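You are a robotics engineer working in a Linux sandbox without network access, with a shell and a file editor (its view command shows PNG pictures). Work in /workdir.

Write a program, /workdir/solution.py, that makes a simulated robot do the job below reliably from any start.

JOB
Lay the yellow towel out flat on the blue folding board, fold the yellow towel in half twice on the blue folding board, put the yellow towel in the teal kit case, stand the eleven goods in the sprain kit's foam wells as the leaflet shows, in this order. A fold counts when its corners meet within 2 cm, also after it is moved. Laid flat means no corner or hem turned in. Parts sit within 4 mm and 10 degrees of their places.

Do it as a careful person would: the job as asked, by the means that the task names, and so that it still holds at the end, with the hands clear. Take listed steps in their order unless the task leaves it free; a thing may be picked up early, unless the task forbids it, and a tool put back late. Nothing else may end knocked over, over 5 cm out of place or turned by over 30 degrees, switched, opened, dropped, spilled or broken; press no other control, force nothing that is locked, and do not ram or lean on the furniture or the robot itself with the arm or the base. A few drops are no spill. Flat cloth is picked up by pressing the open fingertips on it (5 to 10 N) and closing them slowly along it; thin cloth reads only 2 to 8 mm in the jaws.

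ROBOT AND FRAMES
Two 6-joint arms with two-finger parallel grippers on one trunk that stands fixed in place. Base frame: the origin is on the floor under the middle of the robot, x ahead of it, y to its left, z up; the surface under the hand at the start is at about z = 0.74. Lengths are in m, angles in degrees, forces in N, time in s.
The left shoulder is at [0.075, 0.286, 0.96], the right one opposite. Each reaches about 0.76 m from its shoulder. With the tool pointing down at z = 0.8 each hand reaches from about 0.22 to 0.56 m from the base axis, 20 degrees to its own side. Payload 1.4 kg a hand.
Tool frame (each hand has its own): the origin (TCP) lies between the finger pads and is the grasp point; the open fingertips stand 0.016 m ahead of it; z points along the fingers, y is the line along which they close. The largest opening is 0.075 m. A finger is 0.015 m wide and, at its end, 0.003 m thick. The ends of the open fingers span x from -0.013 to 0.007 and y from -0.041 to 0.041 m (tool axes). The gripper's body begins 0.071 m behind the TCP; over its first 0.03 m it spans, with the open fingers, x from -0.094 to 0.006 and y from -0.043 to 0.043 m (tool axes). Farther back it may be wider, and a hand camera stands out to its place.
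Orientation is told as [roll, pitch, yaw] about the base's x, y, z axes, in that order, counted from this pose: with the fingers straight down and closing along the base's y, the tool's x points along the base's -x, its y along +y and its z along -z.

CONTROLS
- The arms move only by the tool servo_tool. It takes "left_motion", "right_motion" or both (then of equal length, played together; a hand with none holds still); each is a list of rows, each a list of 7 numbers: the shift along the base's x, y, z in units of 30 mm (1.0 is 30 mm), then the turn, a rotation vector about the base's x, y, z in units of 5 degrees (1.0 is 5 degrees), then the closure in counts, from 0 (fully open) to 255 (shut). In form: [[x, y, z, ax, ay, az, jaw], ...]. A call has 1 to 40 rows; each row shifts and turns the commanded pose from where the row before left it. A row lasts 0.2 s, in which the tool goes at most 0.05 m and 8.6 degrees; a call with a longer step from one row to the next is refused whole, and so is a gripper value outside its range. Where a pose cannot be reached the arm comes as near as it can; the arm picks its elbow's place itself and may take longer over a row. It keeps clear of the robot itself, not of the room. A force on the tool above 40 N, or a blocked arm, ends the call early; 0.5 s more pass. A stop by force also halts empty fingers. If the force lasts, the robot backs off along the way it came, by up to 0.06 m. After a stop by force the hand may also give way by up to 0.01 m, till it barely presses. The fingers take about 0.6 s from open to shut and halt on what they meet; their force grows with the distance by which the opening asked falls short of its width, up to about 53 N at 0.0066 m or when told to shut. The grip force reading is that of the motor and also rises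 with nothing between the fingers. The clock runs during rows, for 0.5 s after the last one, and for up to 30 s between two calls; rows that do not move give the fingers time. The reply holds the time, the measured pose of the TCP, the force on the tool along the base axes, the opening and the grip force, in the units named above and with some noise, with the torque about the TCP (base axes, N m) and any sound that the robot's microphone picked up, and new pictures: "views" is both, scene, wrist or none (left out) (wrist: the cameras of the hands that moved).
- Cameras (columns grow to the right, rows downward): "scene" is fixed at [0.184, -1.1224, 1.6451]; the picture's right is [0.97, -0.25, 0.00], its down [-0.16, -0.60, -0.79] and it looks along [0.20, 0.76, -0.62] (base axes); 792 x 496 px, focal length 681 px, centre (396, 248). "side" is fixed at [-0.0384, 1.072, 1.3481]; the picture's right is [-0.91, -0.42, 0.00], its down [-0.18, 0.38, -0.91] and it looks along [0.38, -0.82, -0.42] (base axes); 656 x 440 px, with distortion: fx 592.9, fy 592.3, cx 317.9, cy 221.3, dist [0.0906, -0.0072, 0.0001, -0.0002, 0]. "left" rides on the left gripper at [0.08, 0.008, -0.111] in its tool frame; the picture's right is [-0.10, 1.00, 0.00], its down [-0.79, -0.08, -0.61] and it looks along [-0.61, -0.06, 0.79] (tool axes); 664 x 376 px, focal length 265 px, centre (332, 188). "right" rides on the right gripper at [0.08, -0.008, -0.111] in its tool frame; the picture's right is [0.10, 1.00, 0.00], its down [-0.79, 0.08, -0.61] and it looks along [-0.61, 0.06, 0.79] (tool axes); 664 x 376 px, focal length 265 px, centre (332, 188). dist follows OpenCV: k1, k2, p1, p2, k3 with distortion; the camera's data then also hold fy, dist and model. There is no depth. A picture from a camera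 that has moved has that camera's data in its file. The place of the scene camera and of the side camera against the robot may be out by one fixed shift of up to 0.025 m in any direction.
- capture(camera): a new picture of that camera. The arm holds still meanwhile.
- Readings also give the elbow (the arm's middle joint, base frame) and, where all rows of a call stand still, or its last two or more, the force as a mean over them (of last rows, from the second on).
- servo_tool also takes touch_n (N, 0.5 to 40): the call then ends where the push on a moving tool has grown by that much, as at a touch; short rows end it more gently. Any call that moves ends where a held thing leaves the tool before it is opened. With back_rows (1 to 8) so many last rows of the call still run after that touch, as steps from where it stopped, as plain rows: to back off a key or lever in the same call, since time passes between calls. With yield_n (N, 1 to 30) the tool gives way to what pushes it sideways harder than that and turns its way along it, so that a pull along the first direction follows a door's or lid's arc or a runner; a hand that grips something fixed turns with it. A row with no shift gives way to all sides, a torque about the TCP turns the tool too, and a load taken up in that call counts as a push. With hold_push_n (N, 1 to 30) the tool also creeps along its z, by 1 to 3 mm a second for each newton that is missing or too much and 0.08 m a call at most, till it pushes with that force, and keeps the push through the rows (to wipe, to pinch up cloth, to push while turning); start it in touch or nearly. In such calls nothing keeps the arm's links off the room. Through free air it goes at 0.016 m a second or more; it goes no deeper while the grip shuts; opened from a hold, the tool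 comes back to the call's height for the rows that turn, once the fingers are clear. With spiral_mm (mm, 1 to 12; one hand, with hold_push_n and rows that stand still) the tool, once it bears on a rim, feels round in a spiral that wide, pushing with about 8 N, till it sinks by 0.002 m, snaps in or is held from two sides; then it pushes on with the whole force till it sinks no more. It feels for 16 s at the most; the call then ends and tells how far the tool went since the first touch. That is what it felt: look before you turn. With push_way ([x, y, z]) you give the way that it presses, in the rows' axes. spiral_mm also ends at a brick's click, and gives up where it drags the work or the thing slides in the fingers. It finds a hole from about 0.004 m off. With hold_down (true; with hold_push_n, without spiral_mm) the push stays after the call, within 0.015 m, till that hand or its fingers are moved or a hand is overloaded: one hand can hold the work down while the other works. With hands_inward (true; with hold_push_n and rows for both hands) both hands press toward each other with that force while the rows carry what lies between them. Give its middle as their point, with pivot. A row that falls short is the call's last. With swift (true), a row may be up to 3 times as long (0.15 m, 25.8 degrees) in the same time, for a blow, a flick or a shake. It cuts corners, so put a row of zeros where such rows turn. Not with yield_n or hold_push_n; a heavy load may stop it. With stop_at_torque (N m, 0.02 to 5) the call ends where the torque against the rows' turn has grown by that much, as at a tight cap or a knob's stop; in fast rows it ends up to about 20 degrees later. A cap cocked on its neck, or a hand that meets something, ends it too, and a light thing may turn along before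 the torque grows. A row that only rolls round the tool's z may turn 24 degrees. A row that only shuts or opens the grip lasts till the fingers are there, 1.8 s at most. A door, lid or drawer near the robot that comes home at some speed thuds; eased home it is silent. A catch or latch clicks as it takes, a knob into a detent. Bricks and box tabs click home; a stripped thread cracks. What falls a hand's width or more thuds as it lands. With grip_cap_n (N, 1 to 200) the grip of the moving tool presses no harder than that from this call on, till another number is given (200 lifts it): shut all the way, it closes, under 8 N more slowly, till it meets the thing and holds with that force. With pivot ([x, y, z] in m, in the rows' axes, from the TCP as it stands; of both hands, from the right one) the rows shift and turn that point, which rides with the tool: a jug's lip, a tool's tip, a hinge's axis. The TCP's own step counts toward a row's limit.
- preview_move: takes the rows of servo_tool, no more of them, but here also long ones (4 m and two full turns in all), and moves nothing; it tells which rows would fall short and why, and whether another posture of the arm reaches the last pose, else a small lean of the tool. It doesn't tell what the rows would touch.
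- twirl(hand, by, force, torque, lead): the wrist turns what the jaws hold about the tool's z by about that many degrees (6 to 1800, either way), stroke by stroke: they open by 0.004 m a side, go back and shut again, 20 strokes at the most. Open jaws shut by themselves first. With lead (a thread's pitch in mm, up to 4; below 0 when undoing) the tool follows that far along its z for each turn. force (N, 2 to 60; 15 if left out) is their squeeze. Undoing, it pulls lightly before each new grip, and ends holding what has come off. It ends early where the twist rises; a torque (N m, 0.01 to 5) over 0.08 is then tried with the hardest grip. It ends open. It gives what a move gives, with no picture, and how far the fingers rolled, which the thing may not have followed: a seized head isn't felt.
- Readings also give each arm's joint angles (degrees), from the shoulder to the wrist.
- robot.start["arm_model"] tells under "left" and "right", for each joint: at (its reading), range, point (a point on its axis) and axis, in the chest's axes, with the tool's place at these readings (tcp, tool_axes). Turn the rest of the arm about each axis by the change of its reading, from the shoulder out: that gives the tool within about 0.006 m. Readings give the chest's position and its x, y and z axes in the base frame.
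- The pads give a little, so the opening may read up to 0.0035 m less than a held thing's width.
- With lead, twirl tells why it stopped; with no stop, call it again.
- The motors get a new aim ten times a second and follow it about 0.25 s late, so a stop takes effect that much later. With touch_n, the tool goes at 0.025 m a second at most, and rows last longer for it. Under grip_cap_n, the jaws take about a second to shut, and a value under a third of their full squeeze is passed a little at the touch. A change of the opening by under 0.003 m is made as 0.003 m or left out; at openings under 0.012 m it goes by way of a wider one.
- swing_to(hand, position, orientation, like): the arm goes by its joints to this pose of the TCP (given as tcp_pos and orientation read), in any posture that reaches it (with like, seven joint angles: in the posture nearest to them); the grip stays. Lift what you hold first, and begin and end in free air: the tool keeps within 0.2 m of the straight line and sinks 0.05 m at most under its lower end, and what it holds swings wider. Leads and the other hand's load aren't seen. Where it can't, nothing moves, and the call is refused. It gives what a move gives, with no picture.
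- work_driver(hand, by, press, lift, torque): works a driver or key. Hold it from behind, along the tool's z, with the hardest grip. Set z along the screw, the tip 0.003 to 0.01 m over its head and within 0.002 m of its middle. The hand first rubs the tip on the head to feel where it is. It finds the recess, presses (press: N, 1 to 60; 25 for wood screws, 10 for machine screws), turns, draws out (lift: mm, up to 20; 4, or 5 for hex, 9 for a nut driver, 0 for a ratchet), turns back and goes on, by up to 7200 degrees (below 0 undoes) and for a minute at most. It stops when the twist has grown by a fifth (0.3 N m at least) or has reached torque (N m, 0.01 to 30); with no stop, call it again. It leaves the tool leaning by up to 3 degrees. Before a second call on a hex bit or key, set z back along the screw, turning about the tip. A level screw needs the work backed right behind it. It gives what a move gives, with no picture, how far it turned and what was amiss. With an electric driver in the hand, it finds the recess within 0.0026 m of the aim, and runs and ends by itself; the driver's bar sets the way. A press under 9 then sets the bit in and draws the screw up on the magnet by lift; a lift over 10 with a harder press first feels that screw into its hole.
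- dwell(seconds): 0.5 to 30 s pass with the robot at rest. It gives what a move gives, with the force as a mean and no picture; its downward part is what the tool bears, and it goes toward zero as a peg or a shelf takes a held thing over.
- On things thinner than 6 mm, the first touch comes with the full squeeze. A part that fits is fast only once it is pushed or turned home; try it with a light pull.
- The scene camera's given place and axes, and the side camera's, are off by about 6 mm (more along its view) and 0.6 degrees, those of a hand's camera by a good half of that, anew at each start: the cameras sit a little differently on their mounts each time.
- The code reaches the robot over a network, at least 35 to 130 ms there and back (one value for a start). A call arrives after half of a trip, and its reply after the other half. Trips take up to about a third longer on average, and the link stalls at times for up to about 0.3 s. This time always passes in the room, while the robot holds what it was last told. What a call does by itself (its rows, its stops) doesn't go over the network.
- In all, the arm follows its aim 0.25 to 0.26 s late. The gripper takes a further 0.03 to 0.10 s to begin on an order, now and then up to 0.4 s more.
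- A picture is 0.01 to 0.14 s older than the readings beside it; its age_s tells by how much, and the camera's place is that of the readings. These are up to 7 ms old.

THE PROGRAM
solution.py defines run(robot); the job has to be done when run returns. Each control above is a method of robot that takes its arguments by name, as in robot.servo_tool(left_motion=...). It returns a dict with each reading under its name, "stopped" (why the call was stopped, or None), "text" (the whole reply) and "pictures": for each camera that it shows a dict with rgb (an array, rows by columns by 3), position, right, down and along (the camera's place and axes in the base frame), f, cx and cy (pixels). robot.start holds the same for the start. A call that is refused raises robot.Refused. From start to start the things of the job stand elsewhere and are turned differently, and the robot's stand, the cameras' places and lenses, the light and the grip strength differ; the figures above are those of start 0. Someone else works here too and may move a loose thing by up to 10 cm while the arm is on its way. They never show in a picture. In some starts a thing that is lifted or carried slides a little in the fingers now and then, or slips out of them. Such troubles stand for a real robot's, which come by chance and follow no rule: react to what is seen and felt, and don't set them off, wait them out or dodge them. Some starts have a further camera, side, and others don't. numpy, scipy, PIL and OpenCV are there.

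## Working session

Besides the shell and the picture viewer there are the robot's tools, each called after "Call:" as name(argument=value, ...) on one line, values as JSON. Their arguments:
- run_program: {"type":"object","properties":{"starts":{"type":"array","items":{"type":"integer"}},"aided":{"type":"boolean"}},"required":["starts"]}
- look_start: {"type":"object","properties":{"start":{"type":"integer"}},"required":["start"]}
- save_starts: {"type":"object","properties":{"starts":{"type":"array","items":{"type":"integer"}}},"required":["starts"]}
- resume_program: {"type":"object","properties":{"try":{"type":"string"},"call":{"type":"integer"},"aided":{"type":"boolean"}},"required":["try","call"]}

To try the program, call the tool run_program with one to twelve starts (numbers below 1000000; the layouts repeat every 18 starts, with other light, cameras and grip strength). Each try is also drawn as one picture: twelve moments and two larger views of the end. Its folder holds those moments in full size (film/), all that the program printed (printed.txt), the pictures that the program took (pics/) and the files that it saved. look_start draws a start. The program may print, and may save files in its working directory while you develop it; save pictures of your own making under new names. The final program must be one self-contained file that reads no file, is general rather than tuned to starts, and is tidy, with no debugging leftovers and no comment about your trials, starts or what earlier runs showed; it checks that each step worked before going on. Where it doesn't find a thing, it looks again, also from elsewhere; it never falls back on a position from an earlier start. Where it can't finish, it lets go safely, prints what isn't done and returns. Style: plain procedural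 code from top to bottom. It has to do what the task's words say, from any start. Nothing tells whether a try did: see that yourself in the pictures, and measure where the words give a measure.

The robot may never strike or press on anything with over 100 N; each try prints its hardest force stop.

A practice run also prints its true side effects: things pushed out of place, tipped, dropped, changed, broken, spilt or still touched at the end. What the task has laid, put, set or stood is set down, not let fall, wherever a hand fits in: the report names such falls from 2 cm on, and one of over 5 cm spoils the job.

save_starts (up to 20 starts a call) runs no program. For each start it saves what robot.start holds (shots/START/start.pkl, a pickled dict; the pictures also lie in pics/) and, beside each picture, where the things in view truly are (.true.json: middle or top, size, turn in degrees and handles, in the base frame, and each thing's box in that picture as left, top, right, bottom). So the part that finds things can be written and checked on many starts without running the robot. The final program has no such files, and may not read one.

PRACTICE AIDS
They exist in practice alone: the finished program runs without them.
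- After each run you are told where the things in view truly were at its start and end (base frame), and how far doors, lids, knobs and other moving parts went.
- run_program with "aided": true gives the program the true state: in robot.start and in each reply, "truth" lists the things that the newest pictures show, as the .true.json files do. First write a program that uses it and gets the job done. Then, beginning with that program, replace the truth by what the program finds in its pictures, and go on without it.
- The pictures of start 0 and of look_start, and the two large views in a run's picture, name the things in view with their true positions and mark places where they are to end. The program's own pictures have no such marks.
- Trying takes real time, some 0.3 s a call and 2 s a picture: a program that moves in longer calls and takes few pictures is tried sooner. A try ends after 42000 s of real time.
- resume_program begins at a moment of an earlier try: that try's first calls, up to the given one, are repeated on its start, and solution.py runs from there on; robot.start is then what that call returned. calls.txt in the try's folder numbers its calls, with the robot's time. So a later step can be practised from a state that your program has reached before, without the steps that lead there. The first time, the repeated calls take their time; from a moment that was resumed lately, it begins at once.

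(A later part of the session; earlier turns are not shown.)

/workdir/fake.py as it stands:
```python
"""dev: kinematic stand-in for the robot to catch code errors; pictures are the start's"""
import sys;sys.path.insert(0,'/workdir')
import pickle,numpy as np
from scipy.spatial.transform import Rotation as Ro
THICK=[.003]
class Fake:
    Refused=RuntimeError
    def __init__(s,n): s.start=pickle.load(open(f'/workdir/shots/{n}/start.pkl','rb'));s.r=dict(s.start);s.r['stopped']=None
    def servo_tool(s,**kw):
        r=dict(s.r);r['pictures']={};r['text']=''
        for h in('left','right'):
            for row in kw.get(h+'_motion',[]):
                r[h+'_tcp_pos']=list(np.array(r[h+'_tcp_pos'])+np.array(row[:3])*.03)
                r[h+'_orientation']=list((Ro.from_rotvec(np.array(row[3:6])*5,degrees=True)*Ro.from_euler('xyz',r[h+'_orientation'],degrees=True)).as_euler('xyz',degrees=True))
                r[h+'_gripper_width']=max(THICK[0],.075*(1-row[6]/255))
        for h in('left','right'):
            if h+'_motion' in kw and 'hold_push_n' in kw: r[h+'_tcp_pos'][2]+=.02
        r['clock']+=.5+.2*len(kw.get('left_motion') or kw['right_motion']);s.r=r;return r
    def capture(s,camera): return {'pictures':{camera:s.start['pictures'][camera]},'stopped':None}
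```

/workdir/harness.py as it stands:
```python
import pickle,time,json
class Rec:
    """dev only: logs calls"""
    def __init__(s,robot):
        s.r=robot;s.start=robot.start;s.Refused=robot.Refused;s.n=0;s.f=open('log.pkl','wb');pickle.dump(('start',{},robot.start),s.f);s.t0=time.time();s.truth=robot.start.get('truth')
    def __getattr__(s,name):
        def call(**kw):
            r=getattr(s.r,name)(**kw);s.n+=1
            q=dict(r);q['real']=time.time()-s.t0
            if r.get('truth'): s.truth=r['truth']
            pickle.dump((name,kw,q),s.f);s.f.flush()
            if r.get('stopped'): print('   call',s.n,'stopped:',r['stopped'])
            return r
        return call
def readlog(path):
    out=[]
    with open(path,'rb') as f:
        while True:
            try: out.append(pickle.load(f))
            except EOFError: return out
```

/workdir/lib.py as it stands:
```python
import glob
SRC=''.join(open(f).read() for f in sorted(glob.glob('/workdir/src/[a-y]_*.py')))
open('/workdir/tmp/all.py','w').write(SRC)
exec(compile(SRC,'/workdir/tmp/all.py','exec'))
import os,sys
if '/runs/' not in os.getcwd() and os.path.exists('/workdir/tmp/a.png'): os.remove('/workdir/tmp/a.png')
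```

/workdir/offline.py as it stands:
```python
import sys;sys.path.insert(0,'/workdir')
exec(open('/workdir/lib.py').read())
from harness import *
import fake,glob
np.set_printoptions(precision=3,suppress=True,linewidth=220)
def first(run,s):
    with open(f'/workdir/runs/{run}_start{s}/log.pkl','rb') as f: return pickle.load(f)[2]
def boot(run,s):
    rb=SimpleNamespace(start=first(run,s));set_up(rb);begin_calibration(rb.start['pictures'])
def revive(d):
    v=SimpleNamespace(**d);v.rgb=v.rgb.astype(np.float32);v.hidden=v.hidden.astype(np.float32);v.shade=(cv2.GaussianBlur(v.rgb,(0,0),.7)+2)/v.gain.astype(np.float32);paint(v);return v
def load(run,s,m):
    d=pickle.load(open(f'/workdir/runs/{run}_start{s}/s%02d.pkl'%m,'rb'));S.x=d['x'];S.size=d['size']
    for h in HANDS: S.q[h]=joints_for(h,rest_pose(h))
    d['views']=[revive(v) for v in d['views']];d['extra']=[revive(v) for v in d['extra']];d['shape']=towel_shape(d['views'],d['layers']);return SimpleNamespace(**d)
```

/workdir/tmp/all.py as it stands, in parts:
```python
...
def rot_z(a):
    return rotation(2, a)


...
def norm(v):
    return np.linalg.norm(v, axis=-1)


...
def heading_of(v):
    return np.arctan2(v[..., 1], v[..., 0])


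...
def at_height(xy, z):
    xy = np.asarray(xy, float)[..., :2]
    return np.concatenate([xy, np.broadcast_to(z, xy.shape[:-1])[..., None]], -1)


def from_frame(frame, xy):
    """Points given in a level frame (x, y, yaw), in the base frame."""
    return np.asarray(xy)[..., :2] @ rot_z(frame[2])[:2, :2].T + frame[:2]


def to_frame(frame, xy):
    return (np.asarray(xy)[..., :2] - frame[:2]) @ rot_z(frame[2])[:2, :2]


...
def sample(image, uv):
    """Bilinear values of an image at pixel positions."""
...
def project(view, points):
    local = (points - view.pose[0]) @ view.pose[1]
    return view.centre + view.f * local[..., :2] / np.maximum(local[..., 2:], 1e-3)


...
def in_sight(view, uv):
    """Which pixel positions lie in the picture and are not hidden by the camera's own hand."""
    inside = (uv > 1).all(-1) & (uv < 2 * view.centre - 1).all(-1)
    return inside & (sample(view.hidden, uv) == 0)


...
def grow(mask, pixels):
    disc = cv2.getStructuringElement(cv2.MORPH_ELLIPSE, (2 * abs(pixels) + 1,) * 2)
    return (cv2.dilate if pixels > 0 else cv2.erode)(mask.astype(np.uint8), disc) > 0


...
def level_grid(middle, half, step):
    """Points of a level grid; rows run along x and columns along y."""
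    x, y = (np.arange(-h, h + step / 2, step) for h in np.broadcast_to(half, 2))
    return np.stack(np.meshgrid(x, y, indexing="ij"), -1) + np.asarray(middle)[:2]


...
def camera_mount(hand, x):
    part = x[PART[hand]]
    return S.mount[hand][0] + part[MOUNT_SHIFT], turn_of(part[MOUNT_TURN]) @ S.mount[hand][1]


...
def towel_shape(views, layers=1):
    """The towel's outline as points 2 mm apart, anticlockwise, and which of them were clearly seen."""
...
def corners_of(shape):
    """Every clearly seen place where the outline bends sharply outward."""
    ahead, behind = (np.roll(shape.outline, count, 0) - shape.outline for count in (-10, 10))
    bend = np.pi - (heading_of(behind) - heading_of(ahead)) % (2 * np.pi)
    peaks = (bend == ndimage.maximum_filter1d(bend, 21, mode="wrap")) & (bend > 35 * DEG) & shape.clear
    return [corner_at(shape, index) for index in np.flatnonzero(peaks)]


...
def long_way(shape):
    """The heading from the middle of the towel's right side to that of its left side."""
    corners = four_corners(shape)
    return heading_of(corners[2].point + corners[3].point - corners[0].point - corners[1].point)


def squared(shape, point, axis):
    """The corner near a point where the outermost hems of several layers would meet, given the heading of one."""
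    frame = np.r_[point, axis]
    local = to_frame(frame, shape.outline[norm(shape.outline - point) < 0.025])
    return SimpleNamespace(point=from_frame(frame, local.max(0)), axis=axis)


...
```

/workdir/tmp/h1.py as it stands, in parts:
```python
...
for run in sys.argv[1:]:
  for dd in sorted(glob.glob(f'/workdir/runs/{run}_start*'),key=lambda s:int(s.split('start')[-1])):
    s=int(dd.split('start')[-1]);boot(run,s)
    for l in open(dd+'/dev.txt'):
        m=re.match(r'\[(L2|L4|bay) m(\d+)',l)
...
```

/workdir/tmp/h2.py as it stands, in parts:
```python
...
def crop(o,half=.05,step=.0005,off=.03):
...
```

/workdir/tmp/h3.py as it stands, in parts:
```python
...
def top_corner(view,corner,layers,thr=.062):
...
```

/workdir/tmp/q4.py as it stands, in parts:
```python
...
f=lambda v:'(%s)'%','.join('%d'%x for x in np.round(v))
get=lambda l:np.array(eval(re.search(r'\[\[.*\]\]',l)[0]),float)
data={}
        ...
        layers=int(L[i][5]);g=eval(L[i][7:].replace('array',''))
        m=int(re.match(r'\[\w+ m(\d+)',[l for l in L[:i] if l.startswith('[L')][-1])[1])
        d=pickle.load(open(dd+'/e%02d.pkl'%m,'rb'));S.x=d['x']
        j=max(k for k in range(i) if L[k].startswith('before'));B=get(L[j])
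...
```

```bash
cd /workdir && cat > tmp/q5.py <<'E'
import sys;sys.path.insert(0,'/workdir')
from offline import *
import re
run=sys.argv[1]
f=lambda v:'(%s)'%','.join('%d'%x for x in np.round(v))
get=lambda l:np.array(eval(re.search(r'\[\[.*\]\]',l)[0]),float)
data={}
for dd in sorted(glob.glob(f'/workdir/runs/{run}_start*'),key=lambda s:int(s.split('start')[-1])):
    s=int(dd.split('start')[-1]);boot(run,s)
    L=[l.strip() for l in open(dd+'/dev.txt') if not l.startswith('DEVERR')]
    for i in [k for k,l in enumerate(L) if l.startswith('flip') and L[k+1].startswith('end')]:
        layers=int(L[i][5]);g=eval(L[i][7:].replace('array',''))
        m=int(re.match(r'\[\w+ m(\d+)',[l for l in L[:i] if l.startswith('[L')][-1])[1])
        d=pickle.load(open(dd+'/e%02d.pkl'%m,'rb'));S.x=d['x']
        j=max(k for k in range(i) if L[k].startswith('before'));B=get(L[j])
        e,ct=L[i+1][4:].split(')] ');e=eval(e.replace('array','')+')]');E=np.array(eval(ct))
        C=get([x for x in L[i:] if x.startswith('[L')][0])
        for (h,c,sp,goal),(_,tip,g2),vd in zip(g,e,d['views'][1:]):
            v=revive(vd);H=v.camera;tcp,axes=d['tools'][H];place,turn=camera_mount(H,S.x);v.pose=(tcp+axes@place,axes@turn)
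            g2=np.array(g2)/1000
            way=heading_of(g2-np.array(c)/1000) if layers==2 else heading_of(sum(np.array(x[3])-np.array(x[1]) for x in g))
            W=rot_z(way)[:2,:2]
            order=np.linalg.norm(B[:,:2]-goal,axis=1).argsort();mm=order[:layers];n=np.linalg.norm(B[:,:2]-c,axis=1).argsort()[:layers]
            if layers==2: 
                bot=(E[mm,:2]@W);true=np.array([bot[:,0].max(),bot[:,1].min()]);l0=mm[B[mm,2].argmin()];n=n[np.argsort(B[n,2])]
            else: true=E[mm[0],:2]@W;l0=mm[0]
            sh=towel_shape([v],layers)
            found=[k for k in corners_of(sh) if norm(k.point-g2)<.03] if sh else []
            seen=min(found,key=lambda k:norm(k.point-g2),default=None)
            if seen and layers>1: seen=squared(sh,seen.point,way-np.pi/2)
            o=None if seen is None else seen.point*1000@W-true
            top=(C[n[0],:2]-C[l0,:2])@W
            data.setdefault((h,layers),[]).append('%2d mid%s late%s %s n%d top%s rel%s'%(s,f(g2*1000@W-true),o is not None and f(o),getattr(seen,'clean',''),len(found),f(top),f((C[l0,:2]-E[l0,:2])@W)))
for k,v in data.items(): print(k,*v,sep='\n  ')
E
python tmp/q5.py 026
```

```text
('r', 1)
  12 mid(9,3) late(0,-1) True n1 top(8,4) rel(-5,1)
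  14 mid(-1,-2) late(-1,-7) False n1 top(19,18) rel(-5,0)
  15 mid(1,4) late(1,2) False n1 top(17,15) rel(-6,0)
  15 mid(14,-3) lateFalse  n0 top(11,6) rel(-3,-3)
  16 mid(5,7) late(-2,1) False n1 top(21,13) rel(0,0)
  17 mid(2,1) lateFalse  n0 top(17,8) rel(-1,1)
  19 mid(1,-2) late(0,0) True n1 top(17,6) rel(-7,-4)
  23 mid(1,5) late(-1,0) True n1 top(8,16) rel(0,0)
  23 mid(5,8) late(-1,-1) True n1 top(7,17) rel(1,1)
  24 mid(-7,-1) lateFalse  n0 top(9,15) rel(-7,-8)
  24 mid(9,2) lateFalse  n0 top(17,9) rel(-1,2)
  27 mid(11,5) lateFalse  n0 top(13,13) rel(0,-1)
  28 mid(3,-3) lateFalse  n0 top(12,10) rel(-1,-4)
  29 mid(0,5) late(1,1) False n1 top(14,12) rel(-8,-3)
  31 mid(0,5) late(-1,2) True n1 top(13,13) rel(-5,-1)
('l', 1)
  12 mid(1,-1) lateFalse  n0 top(3,3) rel(-11,1)
  14 mid(-3,4) late(2,4) False n1 top(0,7) rel(-7,5)
  15 mid(-2,6) late(2,9) False n1 top(-2,12) rel(-3,1)
  15 mid(0,3) late(3,3) False n1 top(6,4) rel(3,0)
  16 mid(0,3) late(3,0) False n1 top(5,5) rel(0,0)
  17 mid(2,1) late(0,-4) False n1 top(12,5) rel(-8,2)
  19 mid(-1,-1) late(3,-4) False n1 top(3,3) rel(0,0)
  23 mid(-4,1) late(-4,0) False n1 top(-8,10) rel(-1,0)
  23 mid(-10,0) late(-2,5) False n1 top(-5,8) rel(0,0)
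  24 mid(-1,1) late(0,-5) False n1 top(-1,10) rel(0,0)
  24 mid(5,6) late(4,-4) False n1 top(7,8) rel(3,4)
  27 mid(14,2) late(7,-2) False n1 top(4,6) rel(7,1)
  28 mid(-4,0) late(-1,2) False n1 top(-2,10) rel(-1,0)
  29 mid(-5,4) late(1,-1) False n1 top(0,5) rel(0,1)
  31 mid(-12,3) late(-1,0) False n1 top(-1,6) rel(-6,2)
('l', 2)
  12 mid(-4,6) late(4,-2)  n2 top(-5,6) rel(-1,-1)
  14 mid(5,-5) late(6,-13)  n1 top(7,16) rel(0,-1)
  15 mid(8,0) late(2,-11)  n2 top(10,5) rel(-2,-1)
  16 mid(7,-5) late(2,-10)  n1 top(20,10) rel(0,0)
  17 mid(1,4) late(0,1)  n2 top(10,20) rel(0,0)
  19 mid(1,-3) late(0,-12)  n1 top(7,8) rel(-1,0)
  23 mid(3,1) late(-1,-6)  n1 top(9,1) rel(0,0)
  24 mid(-4,1) late(2,-7)  n1 top(-1,13) rel(-2,-1)
  27 mid(-3,-2) late(-3,-13)  n1 top(-1,12) rel(-2,-1)
  28 mid(6,0) late(1,-10)  n1 top(12,12) rel(-3,-1)
  29 mid(3,-3) late(1,-10)  n1 top(-4,7) rel(0,0)
  31 mid(7,-2) late(2,-13)  n1 top(6,13) rel(-7,-3)
```

```bash
cd /workdir && cat > tmp/q6.py <<'E'
import sys,re,glob,numpy as np
f=lambda v:'(%s)'%','.join('%d'%x for x in np.round(v))
for d in sorted(glob.glob(f'/workdir/runs/{sys.argv[1]}_start*'),key=lambda s:int(s.split('start')[-1])):
    L=[l.strip() for l in open(d+'/dev.txt') if not l.startswith('DEVERR')];s=d.split('start')[-1]
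    get=lambda l:np.array(eval(re.search(r'\[\[.*\]\]',l)[0]),float)
    ib=[i for i,l in enumerate(L) if l.startswith('[bay')]
    if not ib: continue
    ib=ib[0];j=max(k for k in range(ib) if L[k].startswith('before'));B=get(L[j]);A=get([l for l in L[j:ib] if l.startswith('after')][0]);C=get(L[ib])
    o=np.argsort(B[:,2]);rel=lambda X:(X[o[1:],:2]-X[o[0],:2])
    print(s,'z',B[o,2],'L0 moved',f(A[o[0]]-B[o[0]]),'pinch',*map(f,rel(A)-rel(B)),'rest',*map(f,rel(C)-rel(A)),'way',f(C[o[0]]-A[o[0]]),[x for x in L[j:ib] if x.startswith('close')][-1][8:],[x for x in L[j:ib] if x.startswith('held')][-1][7:12])
E
python tmp/q6.py 026; python tmp/q6.py 024
```

```text
12 z [ 3.  8. 22. 23.] L0 moved (-4,0,0) pinch (1,0) (1,-1) (0,0) rest (1,-1) (1,-1) (1,-1) way (-112,-382,-2) 12.9 t13 s-10,0 z6 12.5 
14 z [ 3. 13. 19. 29.] L0 moved (-4,5,0) pinch (0,0) (0,-2) (-1,-3) rest (-5,-19) (-6,-22) (-4,-18) way (-109,-346,-2) 11.8 t13 s-8,-1 z6 11.6 
15 z [ 3. 10. 19. 22.] L0 moved (0,-2,0) pinch (1,-1) (1,0) (2,0) rest (1,0) (2,-2) (8,-4) way (-181,-383,-2) 14.2 t13 s-6,0 z8 13.9 
16 z [ 3.  7. 12. 18.] L0 moved (-7,1,0) pinch (-1,0) (-1,0) (2,-5) rest (0,-3) (-1,-5) (3,-6) way (-200,-365,-2) 12.9 t13 s-9,0 z9 12.6 
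17 z [ 3.  3. 12. 36.] L0 moved (1,5,0) pinch (1,-1) (1,0) (-3,7) rest (2,-5) (6,-5) (11,-6) way (-167,-381,-2) 10.5 t13 s-8,-2 z9 10.5 
19 z [ 3. 10. 20. 21.] L0 moved (-4,1,0) pinch (0,-1) (0,0) (1,-2) rest (0,-1) (-2,1) (5,0) way (-167,-404,-2) 12.5 t13 s-7,0 z7 12.0 
23 z [ 3. 11. 21. 25.] L0 moved (1,-4,0) pinch (0,0) (0,-1) (0,-2) rest (0,-5) (2,-6) (8,-10) way (-186,-334,-2) 12.5 t13 s-13,0 z5 12.2 
24 z [ 5. 11. 18. 22.] L0 moved (-2,-1,-1) pinch (-1,0) (-1,1) (1,1) rest (4,-7) (5,-7) (8,-7) way (-100,-351,-2) 12.2 t13 s-12,0 z4 11.8 
27 z [ 4.  9. 19. 27.] L0 moved (0,-4,-1) pinch (0,0) (0,1) (-1,2) rest (4,-7) (5,-10) (9,-10) way (-159,-398,-2) 13.6 t13 s-7,0 z8 13.6 
28 z [ 3.  8. 18. 21.] L0 moved (-6,-6,0) pinch (-1,2) (0,2) (1,3) rest (-4,-16) (-2,-13) (4,-16) way (-94,-377,-2) 11.3 t13 s-3,0 z9 10.7 
29 z [ 3. 16. 22. 26.] L0 moved (-1,-4,0) pinch (0,-1) (0,0) (0,2) rest (3,-10) (4,-11) (9,-11) way (-217,-342,-2) 13.7 t13 s-9,-2 z7 13.7 
31 z [ 3. 14. 19. 27.] L0 moved (-4,-4,0) pinch (1,1) (1,1) (1,1) rest (-1,-12) (-2,-9) (0,-11) way (-133,-347,-2) 11.0 t13 s-9,0 z6 10.6 Traceback (most recent call last):
  File "/workdir/tmp/q6.py", line 8, in <module>
    ib=ib[0];j=max(k for k in range(ib) if L[k].startswith('before'));B=get(L[j]);A=get([l for l in L[j:ib] if l.startswith('after')][0]);C=get(L[ib])
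               ~~~^^^^^^^^^^^^^^^^^^^^^^^^^^^^^^^^^^^^^^^^^^^^^^^^^^^
ValueError: max() iterable argument is empty
```

```bash
cd /workdir && cat > tmp/h4.py <<'E'
import sys;sys.path.insert(0,'/workdir');sys.path.insert(0,'/workdir/tmp')
from h3 import *
f=lambda v:'(%s)'%','.join('%d'%x for x in np.round(np.asarray(v)*1000))
rows=[]
for o in D:
    if o['tag']!=sys.argv[1]: continue
    v=revive(o['view']);S.x=o['x'];c=SimpleNamespace(**o)
    sh=towel_shape([v],o['layers']);found=[k for k in corners_of(sh) if norm(k.point-c.point)<.03] if sh else []
    seen=min(found,key=lambda k:norm(k.point-c.point),default=None)
    if seen: c=squared(sh,seen.point,c.axis)
    p,pts,sc=top_corner(v,c,o['layers'],.066)
    C=o['C'];C=C[np.argsort(norm(C[:,:2]-c.point))[:o['layers']]];C=C[np.argsort(C[:,2])]
    loc=to_frame(np.r_[c.point,c.axis],C);gap=norm(loc[:,None]-loc).max()
    rows.append((gap,'%s/%-2d.%d gap %2d est %s %s seen%d dE%s true %s'%(o['run'][1:],o['s'],o['m'],gap*1000,'--' if p is None else '%2d'%(norm(p)*1000),'' if p is None else f(p),seen is not None,f(to_frame(np.r_[o['point'],o['axis']],c.point)),''.join(map(f,loc)))))
for g,t in sorted(rows): print(t)
E
python tmp/h4.py bay; echo; python tmp/h4.py L4
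```

```text
24/3 .13 gap  8 est  8 (-6,-6) seen1 dE(0,0) true (-9,-7)(-4,-2)(-1,-4)(-7,-8)
24/3 .12 gap 10 est 13 (-12,-6) seen1 dE(1,0) true (-12,-7)(-4,-4)(-3,-3)(-9,-10)
24/3 .18 gap 11 est 10 (-4,-10) seen1 dE(0,0) true (-7,-5)(-6,-2)(0,-3)(-5,-13)
24/3 .16 gap 11 est 11 (-3,-11) seen1 dE(0,0) true (-9,-9)(-6,-1)(-2,-4)(-3,-12)
26/23.20 gap 11 est  9 (0,-10) seen1 dE(0,1) true (-3,-2)(-4,1)(-1,0)(1,-10)
24/1 .13 gap 12 est 10 (-6,-9) seen1 dE(2,0) true (-5,0)(-4,-2)(0,1)(-7,-9)
24/10.13 gap 12 est 10 (-1,-10) seen1 dE(1,1) true (-7,-15)(-2,-3)(-11,-10)(-1,-11)
26/31.7 gap 12 est  8 (-7,-5) seen1 dE(-10,0) true (3,-1)(3,-5)(2,-4)(-9,-4)
24/3 .11 gap 12 est 12 (-9,-8) seen1 dE(0,0) true (-7,-2)(0,-4)(0,-1)(-9,-10)
24/3 .15 gap 12 est  8 (-5,-7) seen1 dE(0,0) true (-13,-10)(-7,-2)(-3,-3)(-5,-8)
24/4 .12 gap 13 est 12 (-1,-12) seen1 dE(1,0) true (-10,-8)(-4,-6)(-1,1)(-2,-12)
26/29.7 gap 13 est 13 (-5,-13) seen1 dE(2,3) true (-6,0)(-2,-5)(0,-5)(-6,-14)
24/0 .18 gap 13 est  6 (-1,-6) seen1 dE(-6,-1) true (-4,2)(-8,3)(-8,4)(-1,-8)
24/0 .12 gap 13 est  1 (-1,-1) seen1 dE(-4,1) true (1,-2)(-3,2)(-10,6)(-6,2)
24/0 .19 gap 14 est  5 (2,-5) seen1 dE(-4,1) true (-6,0)(-17,-1)(-11,4)(-3,-3)
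24/3 .17 gap 14 est 13 (-2,-13) seen1 dE(0,0) true (-6,-9)(-6,-3)(-2,-3)(-2,-17)
24/1 .11 gap 14 est 14 (-11,-9) seen1 dE(-5,4) true (-1,-5)(0,-6)(-10,-10)(1,-1)
24/8 .10 gap 14 est 11 (-1,-11) seen1 dE(0,1) true (-3,-2)(-10,0)(-4,0)(0,-11)
26/12.16 gap 14 est 14 (-6,-13) seen1 dE(3,1) true (-2,-8)(2,-6)(-6,-15)(-4,-1)
24/1 .12 gap 14 est 12 (-8,-10) seen1 dE(2,1) true (-6,-1)(-3,-3)(1,1)(-7,-12)
24/3 .10 gap 14 est 15 (-13,-8) seen1 dE(3,1) true (2,-4)(2,-6)(0,-1)(-12,-10)
24/7 .21 gap 15 est 15 (-8,-13) seen1 dE(1,3) true (-11,-14)(-1,-2)(-3,-12)(-11,-13)
24/2 .13 gap 15 est 13 (-7,-11) seen1 dE(1,1) true (2,-11)(-2,-15)(0,0)(-7,-11)
26/28.17 gap 15 est 12 (-5,-11) seen1 dE(3,2) true (1,-12)(-4,-17)(-1,-2)(-6,-13)
24/4 .17 gap 15 est 13 (0,-14) seen1 dE(1,1) true (-18,-10)(-12,-4)(-7,1)(-2,-13)
24/3 .14 gap 15 est 10 (-5,-9) seen1 dE(0,0) true (-18,-10)(-6,-1)(-3,-4)(-6,-11)
26/27.10 gap 16 est 18 (-11,-15) seen1 dE(3,3) true (-10,-5)(0,-5)(-12,1)(-13,-14)
24/4 .15 gap 16 est 15 (0,-16) seen1 dE(1,3) true (-18,-9)(-12,-4)(-6,1)(-2,-15)
26/24.13 gap 17 est 14 (-8,-12) seen1 dE(1,0) true (-5,-4)(6,-4)(-5,3)(-9,-12)
24/4 .16 gap 17 est 13 (0,-14) seen1 dE(1,3) true (-10,-5)(-18,-11)(-6,1)(-2,-14)
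24/11.10 gap 17 est 15 (0,-16) seen1 dE(0,1) true (-7,0)(-4,0)(1,-1)(0,-16)
24/7 .19 gap 17 est 17 (-12,-13) seen1 dE(1,1) true (-4,-16)(-5,-12)(0,-1)(-13,-13)
24/10.19 gap 17 est 14 (-1,-14) seen1 dE(0,1) true (-2,0)(-10,-1)(1,-2)(0,-16)
24/8 .17 gap 18 est 14 (1,-14) seen1 dE(-1,1) true (-20,-16)(-13,-7)(-9,-1)(-2,-15)
24/4 .18 gap 18 est 18 (1,-18) seen1 dE(1,4) true (-19,-9)(-14,-4)(-8,0)(-2,-17)
24/4 .13 gap 18 est 14 (0,-15) seen1 dE(1,4) true (-18,-9)(-7,-7)(-2,1)(-2,-16)
24/8 .11 gap 19 est 16 (-1,-16) seen1 dE(-1,0) true (-12,-4)(-14,-1)(-6,1)(-2,-15)
24/11.17 gap 19 est 17 (0,-18) seen1 dE(1,1) true (-4,-3)(-5,0)(-1,-1)(-2,-19)
24/4 .14 gap 19 est 14 (-1,-14) seen1 dE(0,3) true (-21,-8)(-11,-3)(-5,0)(-2,-14)
24/11.16 gap 19 est 17 (0,-18) seen1 dE(0,0) true (-3,-4)(-5,0)(-1,0)(-1,-19)
24/0 .11 gap 19 est  5 (-1,-5) seen1 dE(3,0) true (10,-4)(3,-3)(-6,7)(-5,-3)
24/7 .20 gap 19 est 15 (-7,-14) seen1 dE(1,1) true (-7,-19)(-4,-11)(-2,0)(-10,-15)
26/19.8 gap 19 est 14 (-9,-12) seen1 dE(1,3) true (-7,-18)(-2,-17)(2,-1)(-8,-13)
24/11.14 gap 20 est 19 (0,-20) seen1 dE(3,1) true (-4,-6)(-7,-2)(-3,0)(0,-20)
24/11.13 gap 20 est 16 (-1,-16) seen1 dE(3,-1) true (-7,-6)(-8,1)(-4,-1)(-1,-18)
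24/2 .14 gap 20 est  9 (-2,-9) seen1 dE(2,0) true (-18,-9)(-7,-13)(1,-1)(-5,-9)
24/2 .17 gap 20 est 19 (-1,-19) seen1 dE(0,7) true (-15,-24)(-7,-18)(-3,-8)(-3,-19)
24/8 .15 gap 21 est 18 (2,-18) seen1 dE(-1,1) true (-19,-10)(-14,-3)(-7,-1)(0,-19)
24/11.15 gap 21 est 19 (0,-20) seen1 dE(2,1) true (-4,-4)(-6,0)(-3,0)(-1,-21)
24/7 .13 gap 21 est 20 (-19,-8) seen1 dE(1,0) true (3,-16)(0,-15)(6,-3)(-14,-10)
24/8 .14 gap 22 est 16 (0,-17) seen1 dE(0,1) true (-20,-7)(-14,-2)(-7,0)(-1,-17)
24/8 .12 gap 22 est 17 (0,-18) seen1 dE(0,-1) true (-18,-3)(-14,-1)(-7,0)(-1,-18)
24/2 .16 gap 22 est 12 (0,-13) seen1 dE(0,1) true (-14,-18)(-4,-15)(0,-1)(-1,-14)
24/11.11 gap 23 est 20 (0,-21) seen1 dE(0,1) true (-8,-3)(-6,1)(-1,-3)(0,-22)
24/8 .13 gap 23 est 16 (0,-17) seen1 dE(0,1) true (-21,-5)(-15,-2)(-7,0)(0,-16)
24/8 .16 gap 24 est 18 (2,-18) seen1 dE(0,1) true (-22,-7)(-16,-1)(-8,0)(0,-17)
24/2 .15 gap 24 est 13 (-1,-13) seen1 dE(0,1) true (-16,-18)(-5,-16)(1,0)(-2,-14)
24/0 .25 gap 24 est 16 (0,-17) seen1 dE(-11,7) true (-13,4)(-2,-11)(-4,-6)(1,-16)
26/15.17 gap 25 est 17 (-11,-13) seen1 dE(4,5) true (-16,-22)(-4,-19)(-1,-2)(-11,-16)
24/11.12 gap 25 est 20 (0,-21) seen1 dE(2,-1) true (-9,-4)(-9,1)(-3,-1)(0,-23)
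26/14.10 gap 25 est 24 (-17,-17) seen1 dE(1,-1) true (2,0)(-2,-10)(-2,-11)(-18,-17)
24/1 .14 gap 26 est 19 (0,-20) seen1 dE(1,-2) true (-9,3)(-5,0)(-1,-1)(0,-21)
26/16.10 gap 26 est 20 (-16,-13) seen1 dE(0,1) true (-13,-25)(-4,-22)(-1,-1)(-15,-15)
24/9 .10 gap 26 est 29 (-11,-27) seen1 dE(9,-1) true (2,-4)(-18,-10)(-2,-23)(-10,-28)
24/9 .11 gap 26 est 27 (-7,-27) seen1 dE(5,2) true (4,-4)(-15,-10)(1,-23)(-8,-28)
24/9 .12 gap 26 est 28 (-7,-28) seen1 dE(-4,1) true (3,-4)(-17,-11)(0,-22)(-8,-28)
24/9 .13 gap 26 est 27 (-7,-27) seen1 dE(7,-2) true (4,-5)(-15,-11)(1,-23)(-8,-29)
24/9 .14 gap 26 est 26 (-7,-26) seen1 dE(4,-1) true (4,-4)(-16,-10)(0,-23)(-8,-28)
24/9 .15 gap 26 est 26 (-7,-26) seen1 dE(5,-1) true (4,-4)(-16,-10)(0,-22)(-8,-28)
24/9 .16 gap 26 est 28 (-6,-28) seen1 dE(5,-1) true (4,-3)(-15,-10)(1,-22)(-7,-28)
24/9 .17 gap 26 est 27 (-6,-27) seen1 dE(5,-1) true (4,-3)(-15,-10)(1,-22)(-7,-28)
24/9 .18 gap 26 est 27 (-6,-27) seen1 dE(5,-1) true (4,-3)(-15,-10)(1,-22)(-7,-28)
24/1 .15 gap 27 est 25 (-2,-25) seen1 dE(2,-2) true (-14,4)(-7,-2)(-2,-1)(0,-20)
24/10.20 gap 28 est 26 (3,-26) seen1 dE(1,-1) true (-8,1)(-14,-19)(-3,-9)(0,-27)
24/1 .16 gap 30 est 21 (0,-22) seen1 dE(3,-3) true (-16,4)(-7,-1)(-1,0)(1,-22)
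26/17.10 gap 31 est 25 (-21,-14) seen1 dE(6,0) true (6,-27)(-10,-25)(-4,-1)(-23,-15)
24/6 .12 gap 34 est  9 (-8,-6) seen1 dE(-3,3) true (-43,14)(-13,2)(-9,9)(-19,1)
24/1 .17 gap 34 est 25 (2,-25) seen1 dE(-1,-3) true (-16,4)(-6,0)(1,0)(2,-25)
24/1 .18 gap 37 est 27 (2,-27) seen1 dE(2,-3) true (-17,5)(-7,0)(1,-1)(3,-28)
24/10.21 gap 37 est 16 (1,-16) seen1 dE(-4,1) true (-17,-39)(-18,-9)(-10,-1)(-2,-17)
24/6 .11 gap 45 est 46 (-5,-46) seen1 dE(6,-3) true (4,-3)(7,-32)(11,-36)(-6,-47)
24/0 .26 gap 47 est 21 (9,-19) seen1 dE(-5,0) true (-4,1)(-2,-46)(-1,-10)(7,-18)
24/6 .13 gap 55 est 19 (-9,-17) seen1 dE(0,1) true (-45,-38)(-13,3)(-11,6)(-16,-9)

26/23.19 gap  9 est  7 (-6,-5) seen1 dE(2,1) true (2,-8)(0,0)(1,1)(-3,-5)
24/0 .14 gap 11 est  9 (-6,-8) seen1 dE(5,2) true (3,-9)(-2,-3)(-4,0)(-4,-9)
24/8 .6 gap 11 est 14 (-3,-14) seen1 dE(2,6) true (3,-11)(-6,-5)(-1,-6)(-4,-15)
24/0 .21 gap 11 est  5 (0,-6) seen1 dE(-10,4) true (-11,-2)(-7,-9)(-7,0)(0,-6)
26/12.15 gap 13 est 15 (-8,-13) seen1 dE(3,0) true (1,-9)(3,-6)(-5,-14)(-1,-1)
24/10.15 gap 13 est 15 (-3,-15) seen1 dE(1,2) true (1,-13)(-10,-4)(1,-3)(-3,-15)
24/11.6 gap 14 est 14 (-3,-14) seen1 dE(0,3) true (-10,-3)(-6,-3)(-2,-1)(-3,-15)
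24/10.9 gap 14 est 11 (-6,-10) seen1 dE(1,-1) true (-4,-18)(-1,-4)(-8,-7)(-7,-11)
26/31.6 gap 14 est  9 (-9,-2) seen1 dE(1,1) true (2,-6)(2,1)(2,-1)(-11,-1)
26/29.6 gap 14 est 14 (-9,-12) seen1 dE(0,0) true (-2,-9)(0,-2)(1,-2)(-9,-13)
24/4 .8 gap 15 est 15 (-8,-13) seen1 dE(0,1) true (-5,-14)(-2,-7)(1,0)(-8,-13)
24/2 .9 gap 16 est 11 (-9,-7) seen1 dE(1,0) true (2,-17)(1,-10)(1,-1)(-8,-8)
26/14.9 gap 18 est 13 (-12,-6) seen1 dE(0,4) true (0,-14)(1,-4)(2,0)(-16,-8)
26/27.9 gap 19 est 19 (-11,-16) seen1 dE(-2,3) true (-3,-13)(3,-6)(-9,2)(-15,-14)
24/3 .6 gap 19 est 18 (-17,-7) seen1 dE(2,3) true (2,-17)(3,-9)(-1,-1)(-16,-10)
26/19.7 gap 19 est 19 (-17,-10) seen1 dE(3,0) true (-9,-16)(-4,-12)(-2,2)(-18,-10)
24/7 .15 gap 19 est 19 (-15,-12) seen1 dE(1,0) true (1,-16)(-4,-11)(0,0)(-15,-13)
26/28.16 gap 20 est 10 (-7,-8) seen1 dE(0,1) true (1,-22)(1,-13)(1,-1)(-11,-11)
26/24.12 gap 22 est 19 (-14,-14) seen1 dE(-2,-1) true (-3,-12)(6,-6)(-6,1)(-16,-13)
24/6 .7 gap 23 est 23 (-20,-12) seen1 dE(0,-1) true (-13,-9)(-4,0)(-23,-11)(-3,3)
24/8 .19 gap 24 est 19 (0,-20) seen1 dE(1,0) true (-15,-3)(-10,3)(-6,-2)(2,-18)
24/0 .7 gap 24 est 20 (-12,-17) seen1 dE(3,3) true (8,-21)(1,-15)(-10,-4)(-13,-16)
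24/1 .7 gap 24 est 21 (-19,-9) seen1 dE(2,1) true (5,-15)(0,-5)(-19,-9)(-1,-1)
26/15.16 gap 25 est 22 (-17,-15) seen1 dE(-1,3) true (-8,-27)(2,-22)(3,-4)(-13,-17)
24/5 .14 gap 26 est 23 (-21,-11) seen1 dE(1,0) true (6,-23)(0,-16)(-2,-3)(-17,-11)
24/7 .9 gap 28 est 29 (-29,-5) seen1 dE(1,0) true (-4,-17)(-4,-10)(0,-2)(-28,-8)
26/16.9 gap 31 est 22 (-20,-11) seen1 dE(2,2) true (-7,-32)(1,-25)(2,-2)(-18,-13)
26/17.9 gap 34 est  9 (-5,-8) seen1 dE(2,2) true (15,-24)(1,-27)(2,2)(-19,-16)
24/9 .6 gap 61 est 62 (-3,-62) seen1 dE(-1,-2) true (-3,-3)(-6,2)(5,-4)(-11,-60)
```

```bash
cd /workdir && cat tmp/flow.py; python tmp/flow.py 026 | cut -c1-900; python tmp/flow.py 024 | cut -c1-700
```

```text
import sys,re
run=sys.argv[1]
import glob
for d in sorted(glob.glob(f'/workdir/runs/{run}_start*'),key=lambda s:int(s.split('start')[-1])):
    out=[]
    for l in open(d+'/dev.txt'):
        m=re.match(r'\[(\w+) m(\d+) c\d+ t(\d+) r(\d+) sp([\d.]+)/(\S+) v\d+\] ?(\[[^\]]*\])?',l)
        if m: out.append({'L1':'m%s:%s'%(m[2],m[5]),'tail':'t','apex':'a'}.get(m[1],'%s@%s%s'%(m[1],m[4],re.sub(r'\s+',' ',m[7] or ''))))
        elif l.startswith('MISSED'): out.append('!'+' '.join(l.split()[2:5]))
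        elif l.startswith('V2'): out.append('V2'+'sp'['True' in l])
        elif l.startswith('V1'): out.append('V1')
        elif l.startswith('flip'): out.append('F'+l[5])
    print(d.split('start')[-1],' '.join(out))
12 m1:0.33 t a m4:0.58 t a m7:0.52 t m9:0.49 t a m12:0.91 m13:1.02 F1 L2@67[ 9 300] F2 L4@71[ 6 14] bay@76[ 7 14]
14 m1:0.47 t a !is out of m4:0.44 t a m7:1.00 F1 L2@37[ 26 282] F2 L4@43[10 19] bay@48[10 26]
15 m1:0.36 t a m4:0.67 t a m7:1.00 F1 L2@40[ 23 288] t a m11:0.97 m12:0.92 m13:0.87 m14:1.03 F1 L2@74[ 13 301] F2 L4@77[11 25] bay@81[ 8 25]
16 m1:0.40 t a m4:1.01 m5:0.91 m6:0.96 m7:1.01 F1 L2@41[ 25 283] F2 L4@47[22 32] bay@52[10 26]
17 m1:0.37 t a m4:0.91 m5:0.99 m6:1.01 m7:1.01 F1 L2@41[ 19 282] F2 L4@45[23 34] bay@50[16 31]
19 m1:0.36 t a m4:0.99 m5:1.02 F1 L2@31[ 18 301] F2 L4@35[11 20] bay@41[ 5 20]
23 m1:0.32 t !hangs too short) m3:0.48 t a m6:1.01 F1 L2@28[ 17 287] t !hangs too short) m9:0.42 t a m12:0.41 t !hangs too short) m14:0.32 t a m17:1.00 F1 L2@74[ 18 303] F2 L4@78[6 9] bay@82[ 3 12]
24 m1:0.40 t a m4:0.97 F1 L2@27[ 17 281] t a m8:0.69 m9:1.01 m10:1.02 F1 L2@59[ 19 282] F2 L4@63[13 23] bay@68[ 9 17]
27 m1:0.33 t a m4:0.86 m5:0.97 m6:1.01 m7:1.02 F1 L2@40[ 18 284] F2 L4@45[12 19] bay@51[10 16]
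28 m1:0.39 t !hangs too short) m3:0.50 t a m6:0.23 t !hangs too short) m8:0.36 t a m11:0.43 t a m14:1.00 F1 L2@69[ 16 305] F2 L4@73[12 21] bay@77[ 7 15]
29 m1:0.38 t a m4:0.99 F1 L2@22[ 18 283] F2 L4@27[ 7 15] bay@34[ 6 13]
31 m1:0.36 t a m4:1.00 F1 L2@22[ 18 283] F2 L4@26[ 5 14] bay@32[ 3 13]
0 m1:0.33 t a m4:0.98 m5:1.00 F1 L2@40[ 10 275] F2 L4@46[12 24] V2s bay@52[ 8 19] V1 !fingers did not bay@56[ 6 14] V1 L4@62[ 6 11] V2p bay@68[ 4 13] V1 !fingers did not bay@71[ 7 14] V1 L4@77[ 8 12] V2s bay@83[ 6 25] V1 !fingers did not bay@86[11 47] V1
1 m1:0.37 t a m4:0.85 m5:1.01 F1 L2@45[ 21 286] F2 L4@52[12 24] V2p bay@58[ 4 14] V1 !fingers did not bay@63[ 5 15] V1 !fingers did not bay@67[ 4 13] V1 !fingers did not bay@70[ 5 26] V1 !fingers did not bay@74[ 9 27] V1 !fingers did not bay@79[10 31] V1 !fingers did not bay@83[10 34] V1 !fingers did not bay@87[11 37] V1 !fingers did not
2 m1:0.34 t a m4:0.61 t a m7:1.00 F1 L2@55[ 16 304] F2 L4@62[ 9 16] V2p bay@67[ 6 15] V1 !fingers did not bay@73[10 20] V1 !fingers did not bay@78[11 25] V1 !fingers did not bay@82[10 23] V1 !fingers did not bay@87[11 21] V1
3 m1:0.42 t a m4:1.01 F1 L2@34[ 18 281] F2 L4@39[ 9 19] V2s bay@47[ 4 15] V1 !fingers did not bay@52[ 7 13] V1 !fingers did not bay@56[ 4 10] V1 !fingers did not bay@60[3 9] V1 !fingers did not bay@64[ 8 16] V1 !fingers did not bay@68[ 5 13] V1 !fingers did not bay@72[ 7 12] V1 !fingers did not bay@76[ 5 14] V1 !fingers did not bay@80[ 6 11]
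4 m1:0.45 t a m4:0.72 m5:0.94 m6:1.01 F1 L2@48[ 12 277] F2 L4@54[ 8 16] V2p bay@60[ 6 13] V1 !fingers did not bay@64[10 19] V1 !fingers did not bay@69[11 19] V1 !fingers did not bay@72[ 8 17] V1 !fingers did not bay@77[10 17] V1 !fingers did not bay@80[ 8 16] V1 !fingers did not bay@83[ 8 18] V1
5 m1:0.34 t !towel hangs too m3:0.36 t a m6:0.49 t !towel hangs too m8:0.51 t a m11:0.99 m12:1.01 F1 L2@77[ 21 304] F2 L4@83[14 27] V2p
6 m1:0.37 t a m4:0.84 m5:1.01 F1 L2@45[ 22 281] F2 L4@51[10 24] V2s bay@57[19 45] V1 !fingers did not bay@61[ 8 34] V1 !fingers did not bay@66[13 56]
7 m1:0.39 t a m4:0.98 !fingers closed on m5:0.97 m6:0.92 m7:1.03 F1 L2@57[ 29 306] F2 L4@61[ 9 28] V2p bay@67[13 22] V1 L4@73[11 20] V2p bay@77[ 8 18] V1 !fingers did not bay@80[ 7 20] V1 !fingers did not bay@86[ 7 15] V1 !fingers did not
8 m1:0.34 t a m4:1.00 F1 L2@35[ 12 281] F2 L4@41[ 7 12] V2p bay@49[ 6 14] V1 !fingers did not bay@53[ 8 19] V1 !fingers did not bay@56[ 7 23] V1 !fingers did not bay@61[ 8 24] V1 !fingers did not bay@65[ 8 22] V1 !fingers did not bay@69[ 9 21] V1 !fingers did not bay@73[ 9 24] V1 !fingers did not bay@79[12 18] V1 L4@86[ 8 24]
9 m1:0.33 t a m4:1.00 F1 L2@34[ 16 282] F2 L4@38[ 7 62] V2s bay@45[19 27] V1 !cloth is out bay@46[19 27] V1 !cloth is out bay@46[19 27] V1 !cloth is out bay@47[19 27] V1 !cloth is out bay@47[19 27] V1 !cloth is out bay@48[19 27] V1 !cloth is out bay@48[19 27] V1 !cloth is out bay@49[19 27] V1 !cloth is out bay@49[19 27]
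10 m1:0.39 t !towel hangs too m3:0.34 t a m6:0.97 m7:1.01 F1 L2@52[ 20 282] F2 L4@57[ 7 14] V2p bay@63[ 7 13] V1 L4@70[10 14] V2p bay@75[ 8 18] V1 !fingers did not bay@79[15 28] V1 !fingers did not bay@82[18 38] V1
11 m1:0.39 t a m4:1.00 F1 L2@39[ 16 275] F2 L4@45[ 4 14] V2p bay@52[ 5 17] V1 !fingers did not bay@57[ 6 24] V1 !fingers did not bay@61[ 6 26] V1 !fingers did not bay@65[ 6 20] V1 !fingers did not bay@71[ 5 20] V1 !fingers did not bay@75[ 4 22] V1 !fingers did not bay@80[ 4 19] V1 !fingers did not bay@86[ 4 19] V1 !fingers did not
```

```bash
cd /workdir && cat > tmp/h5.py <<'E'
import sys;sys.path.insert(0,'/workdir');sys.path.insert(0,'/workdir/tmp')
from h2 import *
sel=[o for o in D if o['tag']=='L4' and o['run']=='026']+[o for o in D if o['tag']=='bay' and o['run']=='026']+[o for o in D if o['tag']=='L4' and o['run']=='024'][:8]
tiles=[crop(o,.09,.0009,.07) for o in sel];n=8
while len(tiles)%n: tiles.append(np.zeros_like(tiles[0]))
cv2.imwrite('/workdir/tmp/a.png',np.vstack([np.hstack(tiles[i:i+n]) for i in range(0,len(tiles),n)])[...,::-1])
E
python tmp/h5.py
```

```text
(no output)
```

View /workdir/tmp/a.png

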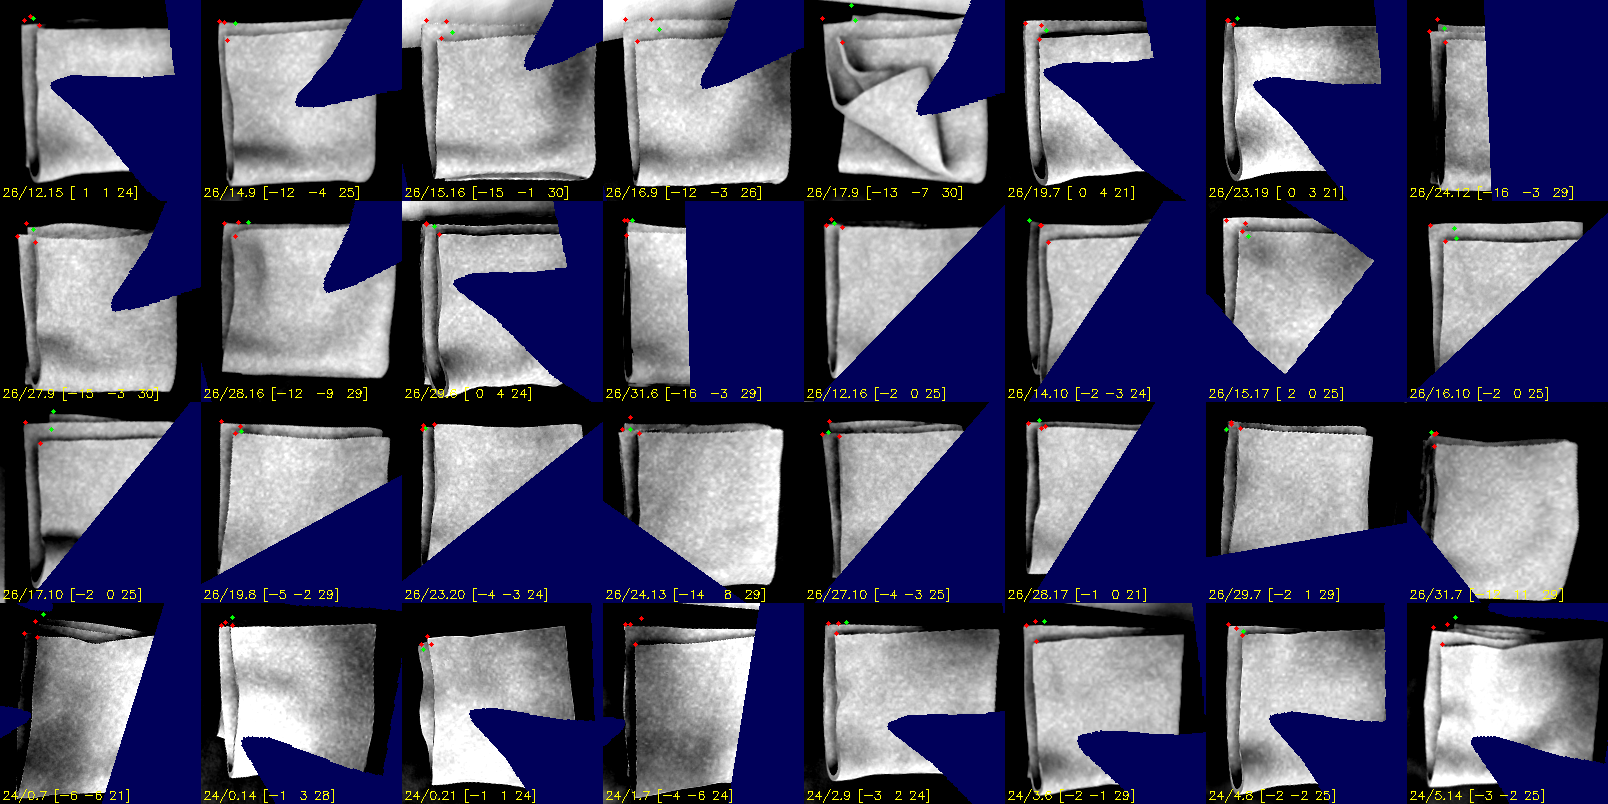

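```bash
cd /workdir && cat > tmp/h6.py <<'E'
import sys;sys.path.insert(0,'/workdir')
from offline import *
import re
def rumple(shape,layers,thr):
    frame=np.r_[shape.outline.mean(0),long_way(shape)]
    grid=from_frame(frame,level_grid((0,0),np.ptp(to_frame(frame,shape.outline),axis=0)/2-.035,.002))
    out=[]
    for view in shape.views:
        uv=project(view,at_height(grid,BOARD_Z+.006*layers-.003))
        light=cv2.GaussianBlur(np.log(sample(view.shade[...,:2].sum(2),uv)),(0,0),.8)
        edge=(np.hypot(*np.gradient(light))>thr)&grow(in_sight(view,uv),-3)
        out.append(int(edge.sum()))
    return max(out)
res={}
for run in ('026','024'):
  for dd in sorted(glob.glob(f'/workdir/runs/{run}_start*'),key=lambda s:int(s.split('start')[-1])):
    s=int(dd.split('start')[-1]);boot(run,s);nb=0
    for l in open(dd+'/dev.txt'):
        m=re.match(r'\[(L2|L4|bay) m(\d+)',l)
        if not m: continue
        nb+=m[1]=='bay'
        if nb>2: break
        d=load(run,s,int(m[2]))
        res.setdefault(m[1],[]).append('%s/%d.%s:%s'%(run[1:],s,m[2],','.join(str(rumple(d.shape,d.layers,t)) for t in (.035,.05,.07))))
for k,v in res.items(): print(k,*v)
E
python tmp/h6.py
```

```text
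L2 26/12.14:39,0,0 26/14.8:0,0,0 26/15.8:10,0,0 26/15.15:8,0,0 26/16.8:75,0,0 26/17.8:52,3,0 26/19.6:24,0,0 26/23.7:39,0,0 26/23.18:5,0,0 26/24.5:6,0,0 26/24.11:16,0,0 26/27.8:12,0,0 26/28.15:0,0,0 26/29.5:92,58,19 26/31.5:28,0,0 24/0.6:0,0,0 24/1.6:145,40,6 24/2.8:8,0,0 24/3.5:0,0,0 24/4.7:0,0,0 24/5.13:46,5,0 24/6.6:20,0,0 24/7.8:4,0,0 24/8.5:0,0,0 24/9.5:29,0,0 24/10.8:0,0,0 24/11.5:111,61,26
L4 26/12.15:0,0,0 26/14.9:0,0,0 26/15.16:0,0,0 26/16.9:33,0,0 26/17.9:332,209,114 26/19.7:1,0,0 26/23.19:3,0,0 26/24.12:22,0,0 26/27.9:3,0,0 26/28.16:4,0,0 26/29.6:0,0,0 26/31.6:30,0,0 24/0.7:9,0,0 24/0.14:4,0,0 24/1.7:4,0,0 24/2.9:0,0,0 24/3.6:0,0,0 24/4.8:0,0,0 24/5.14:54,1,0 24/6.7:5,0,0 24/7.9:21,2,0 24/7.15:0,0,0 24/8.6:8,0,0 24/9.6:332,247,147 24/10.9:0,0,0 24/10.15:1,0,0 24/11.6:0,0,0
bay 26/12.16:0,0,0 26/14.10:3,0,0 26/15.17:0,0,0 26/16.10:0,0,0 26/17.10:89,44,24 26/19.8:9,0,0 26/23.20:12,0,0 26/24.13:0,0,0 26/27.10:0,0,0 26/28.17:0,0,0 26/29.7:0,0,0 26/31.7:0,0,0 24/0.11:0,0,0 24/0.12:0,0,0 24/1.11:0,0,0 24/1.12:0,0,0 24/2.13:0,0,0 24/2.14:0,0,0 24/3.10:15,0,0 24/3.11:1,0,0 24/4.12:2,0,0 24/4.13:0,0,0 24/6.11:164,107,86 24/6.12:3,0,0 24/7.13:0,0,0 24/7.19:0,0,0 24/8.10:0,0,0 24/8.11:0,0,0 24/9.10:84,70,56 24/9.11:103,81,68 24/10.13:0,0,0 24/10.19:0,0,0 24/11.10:0,0,0 24/11.11:0,0,0
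```

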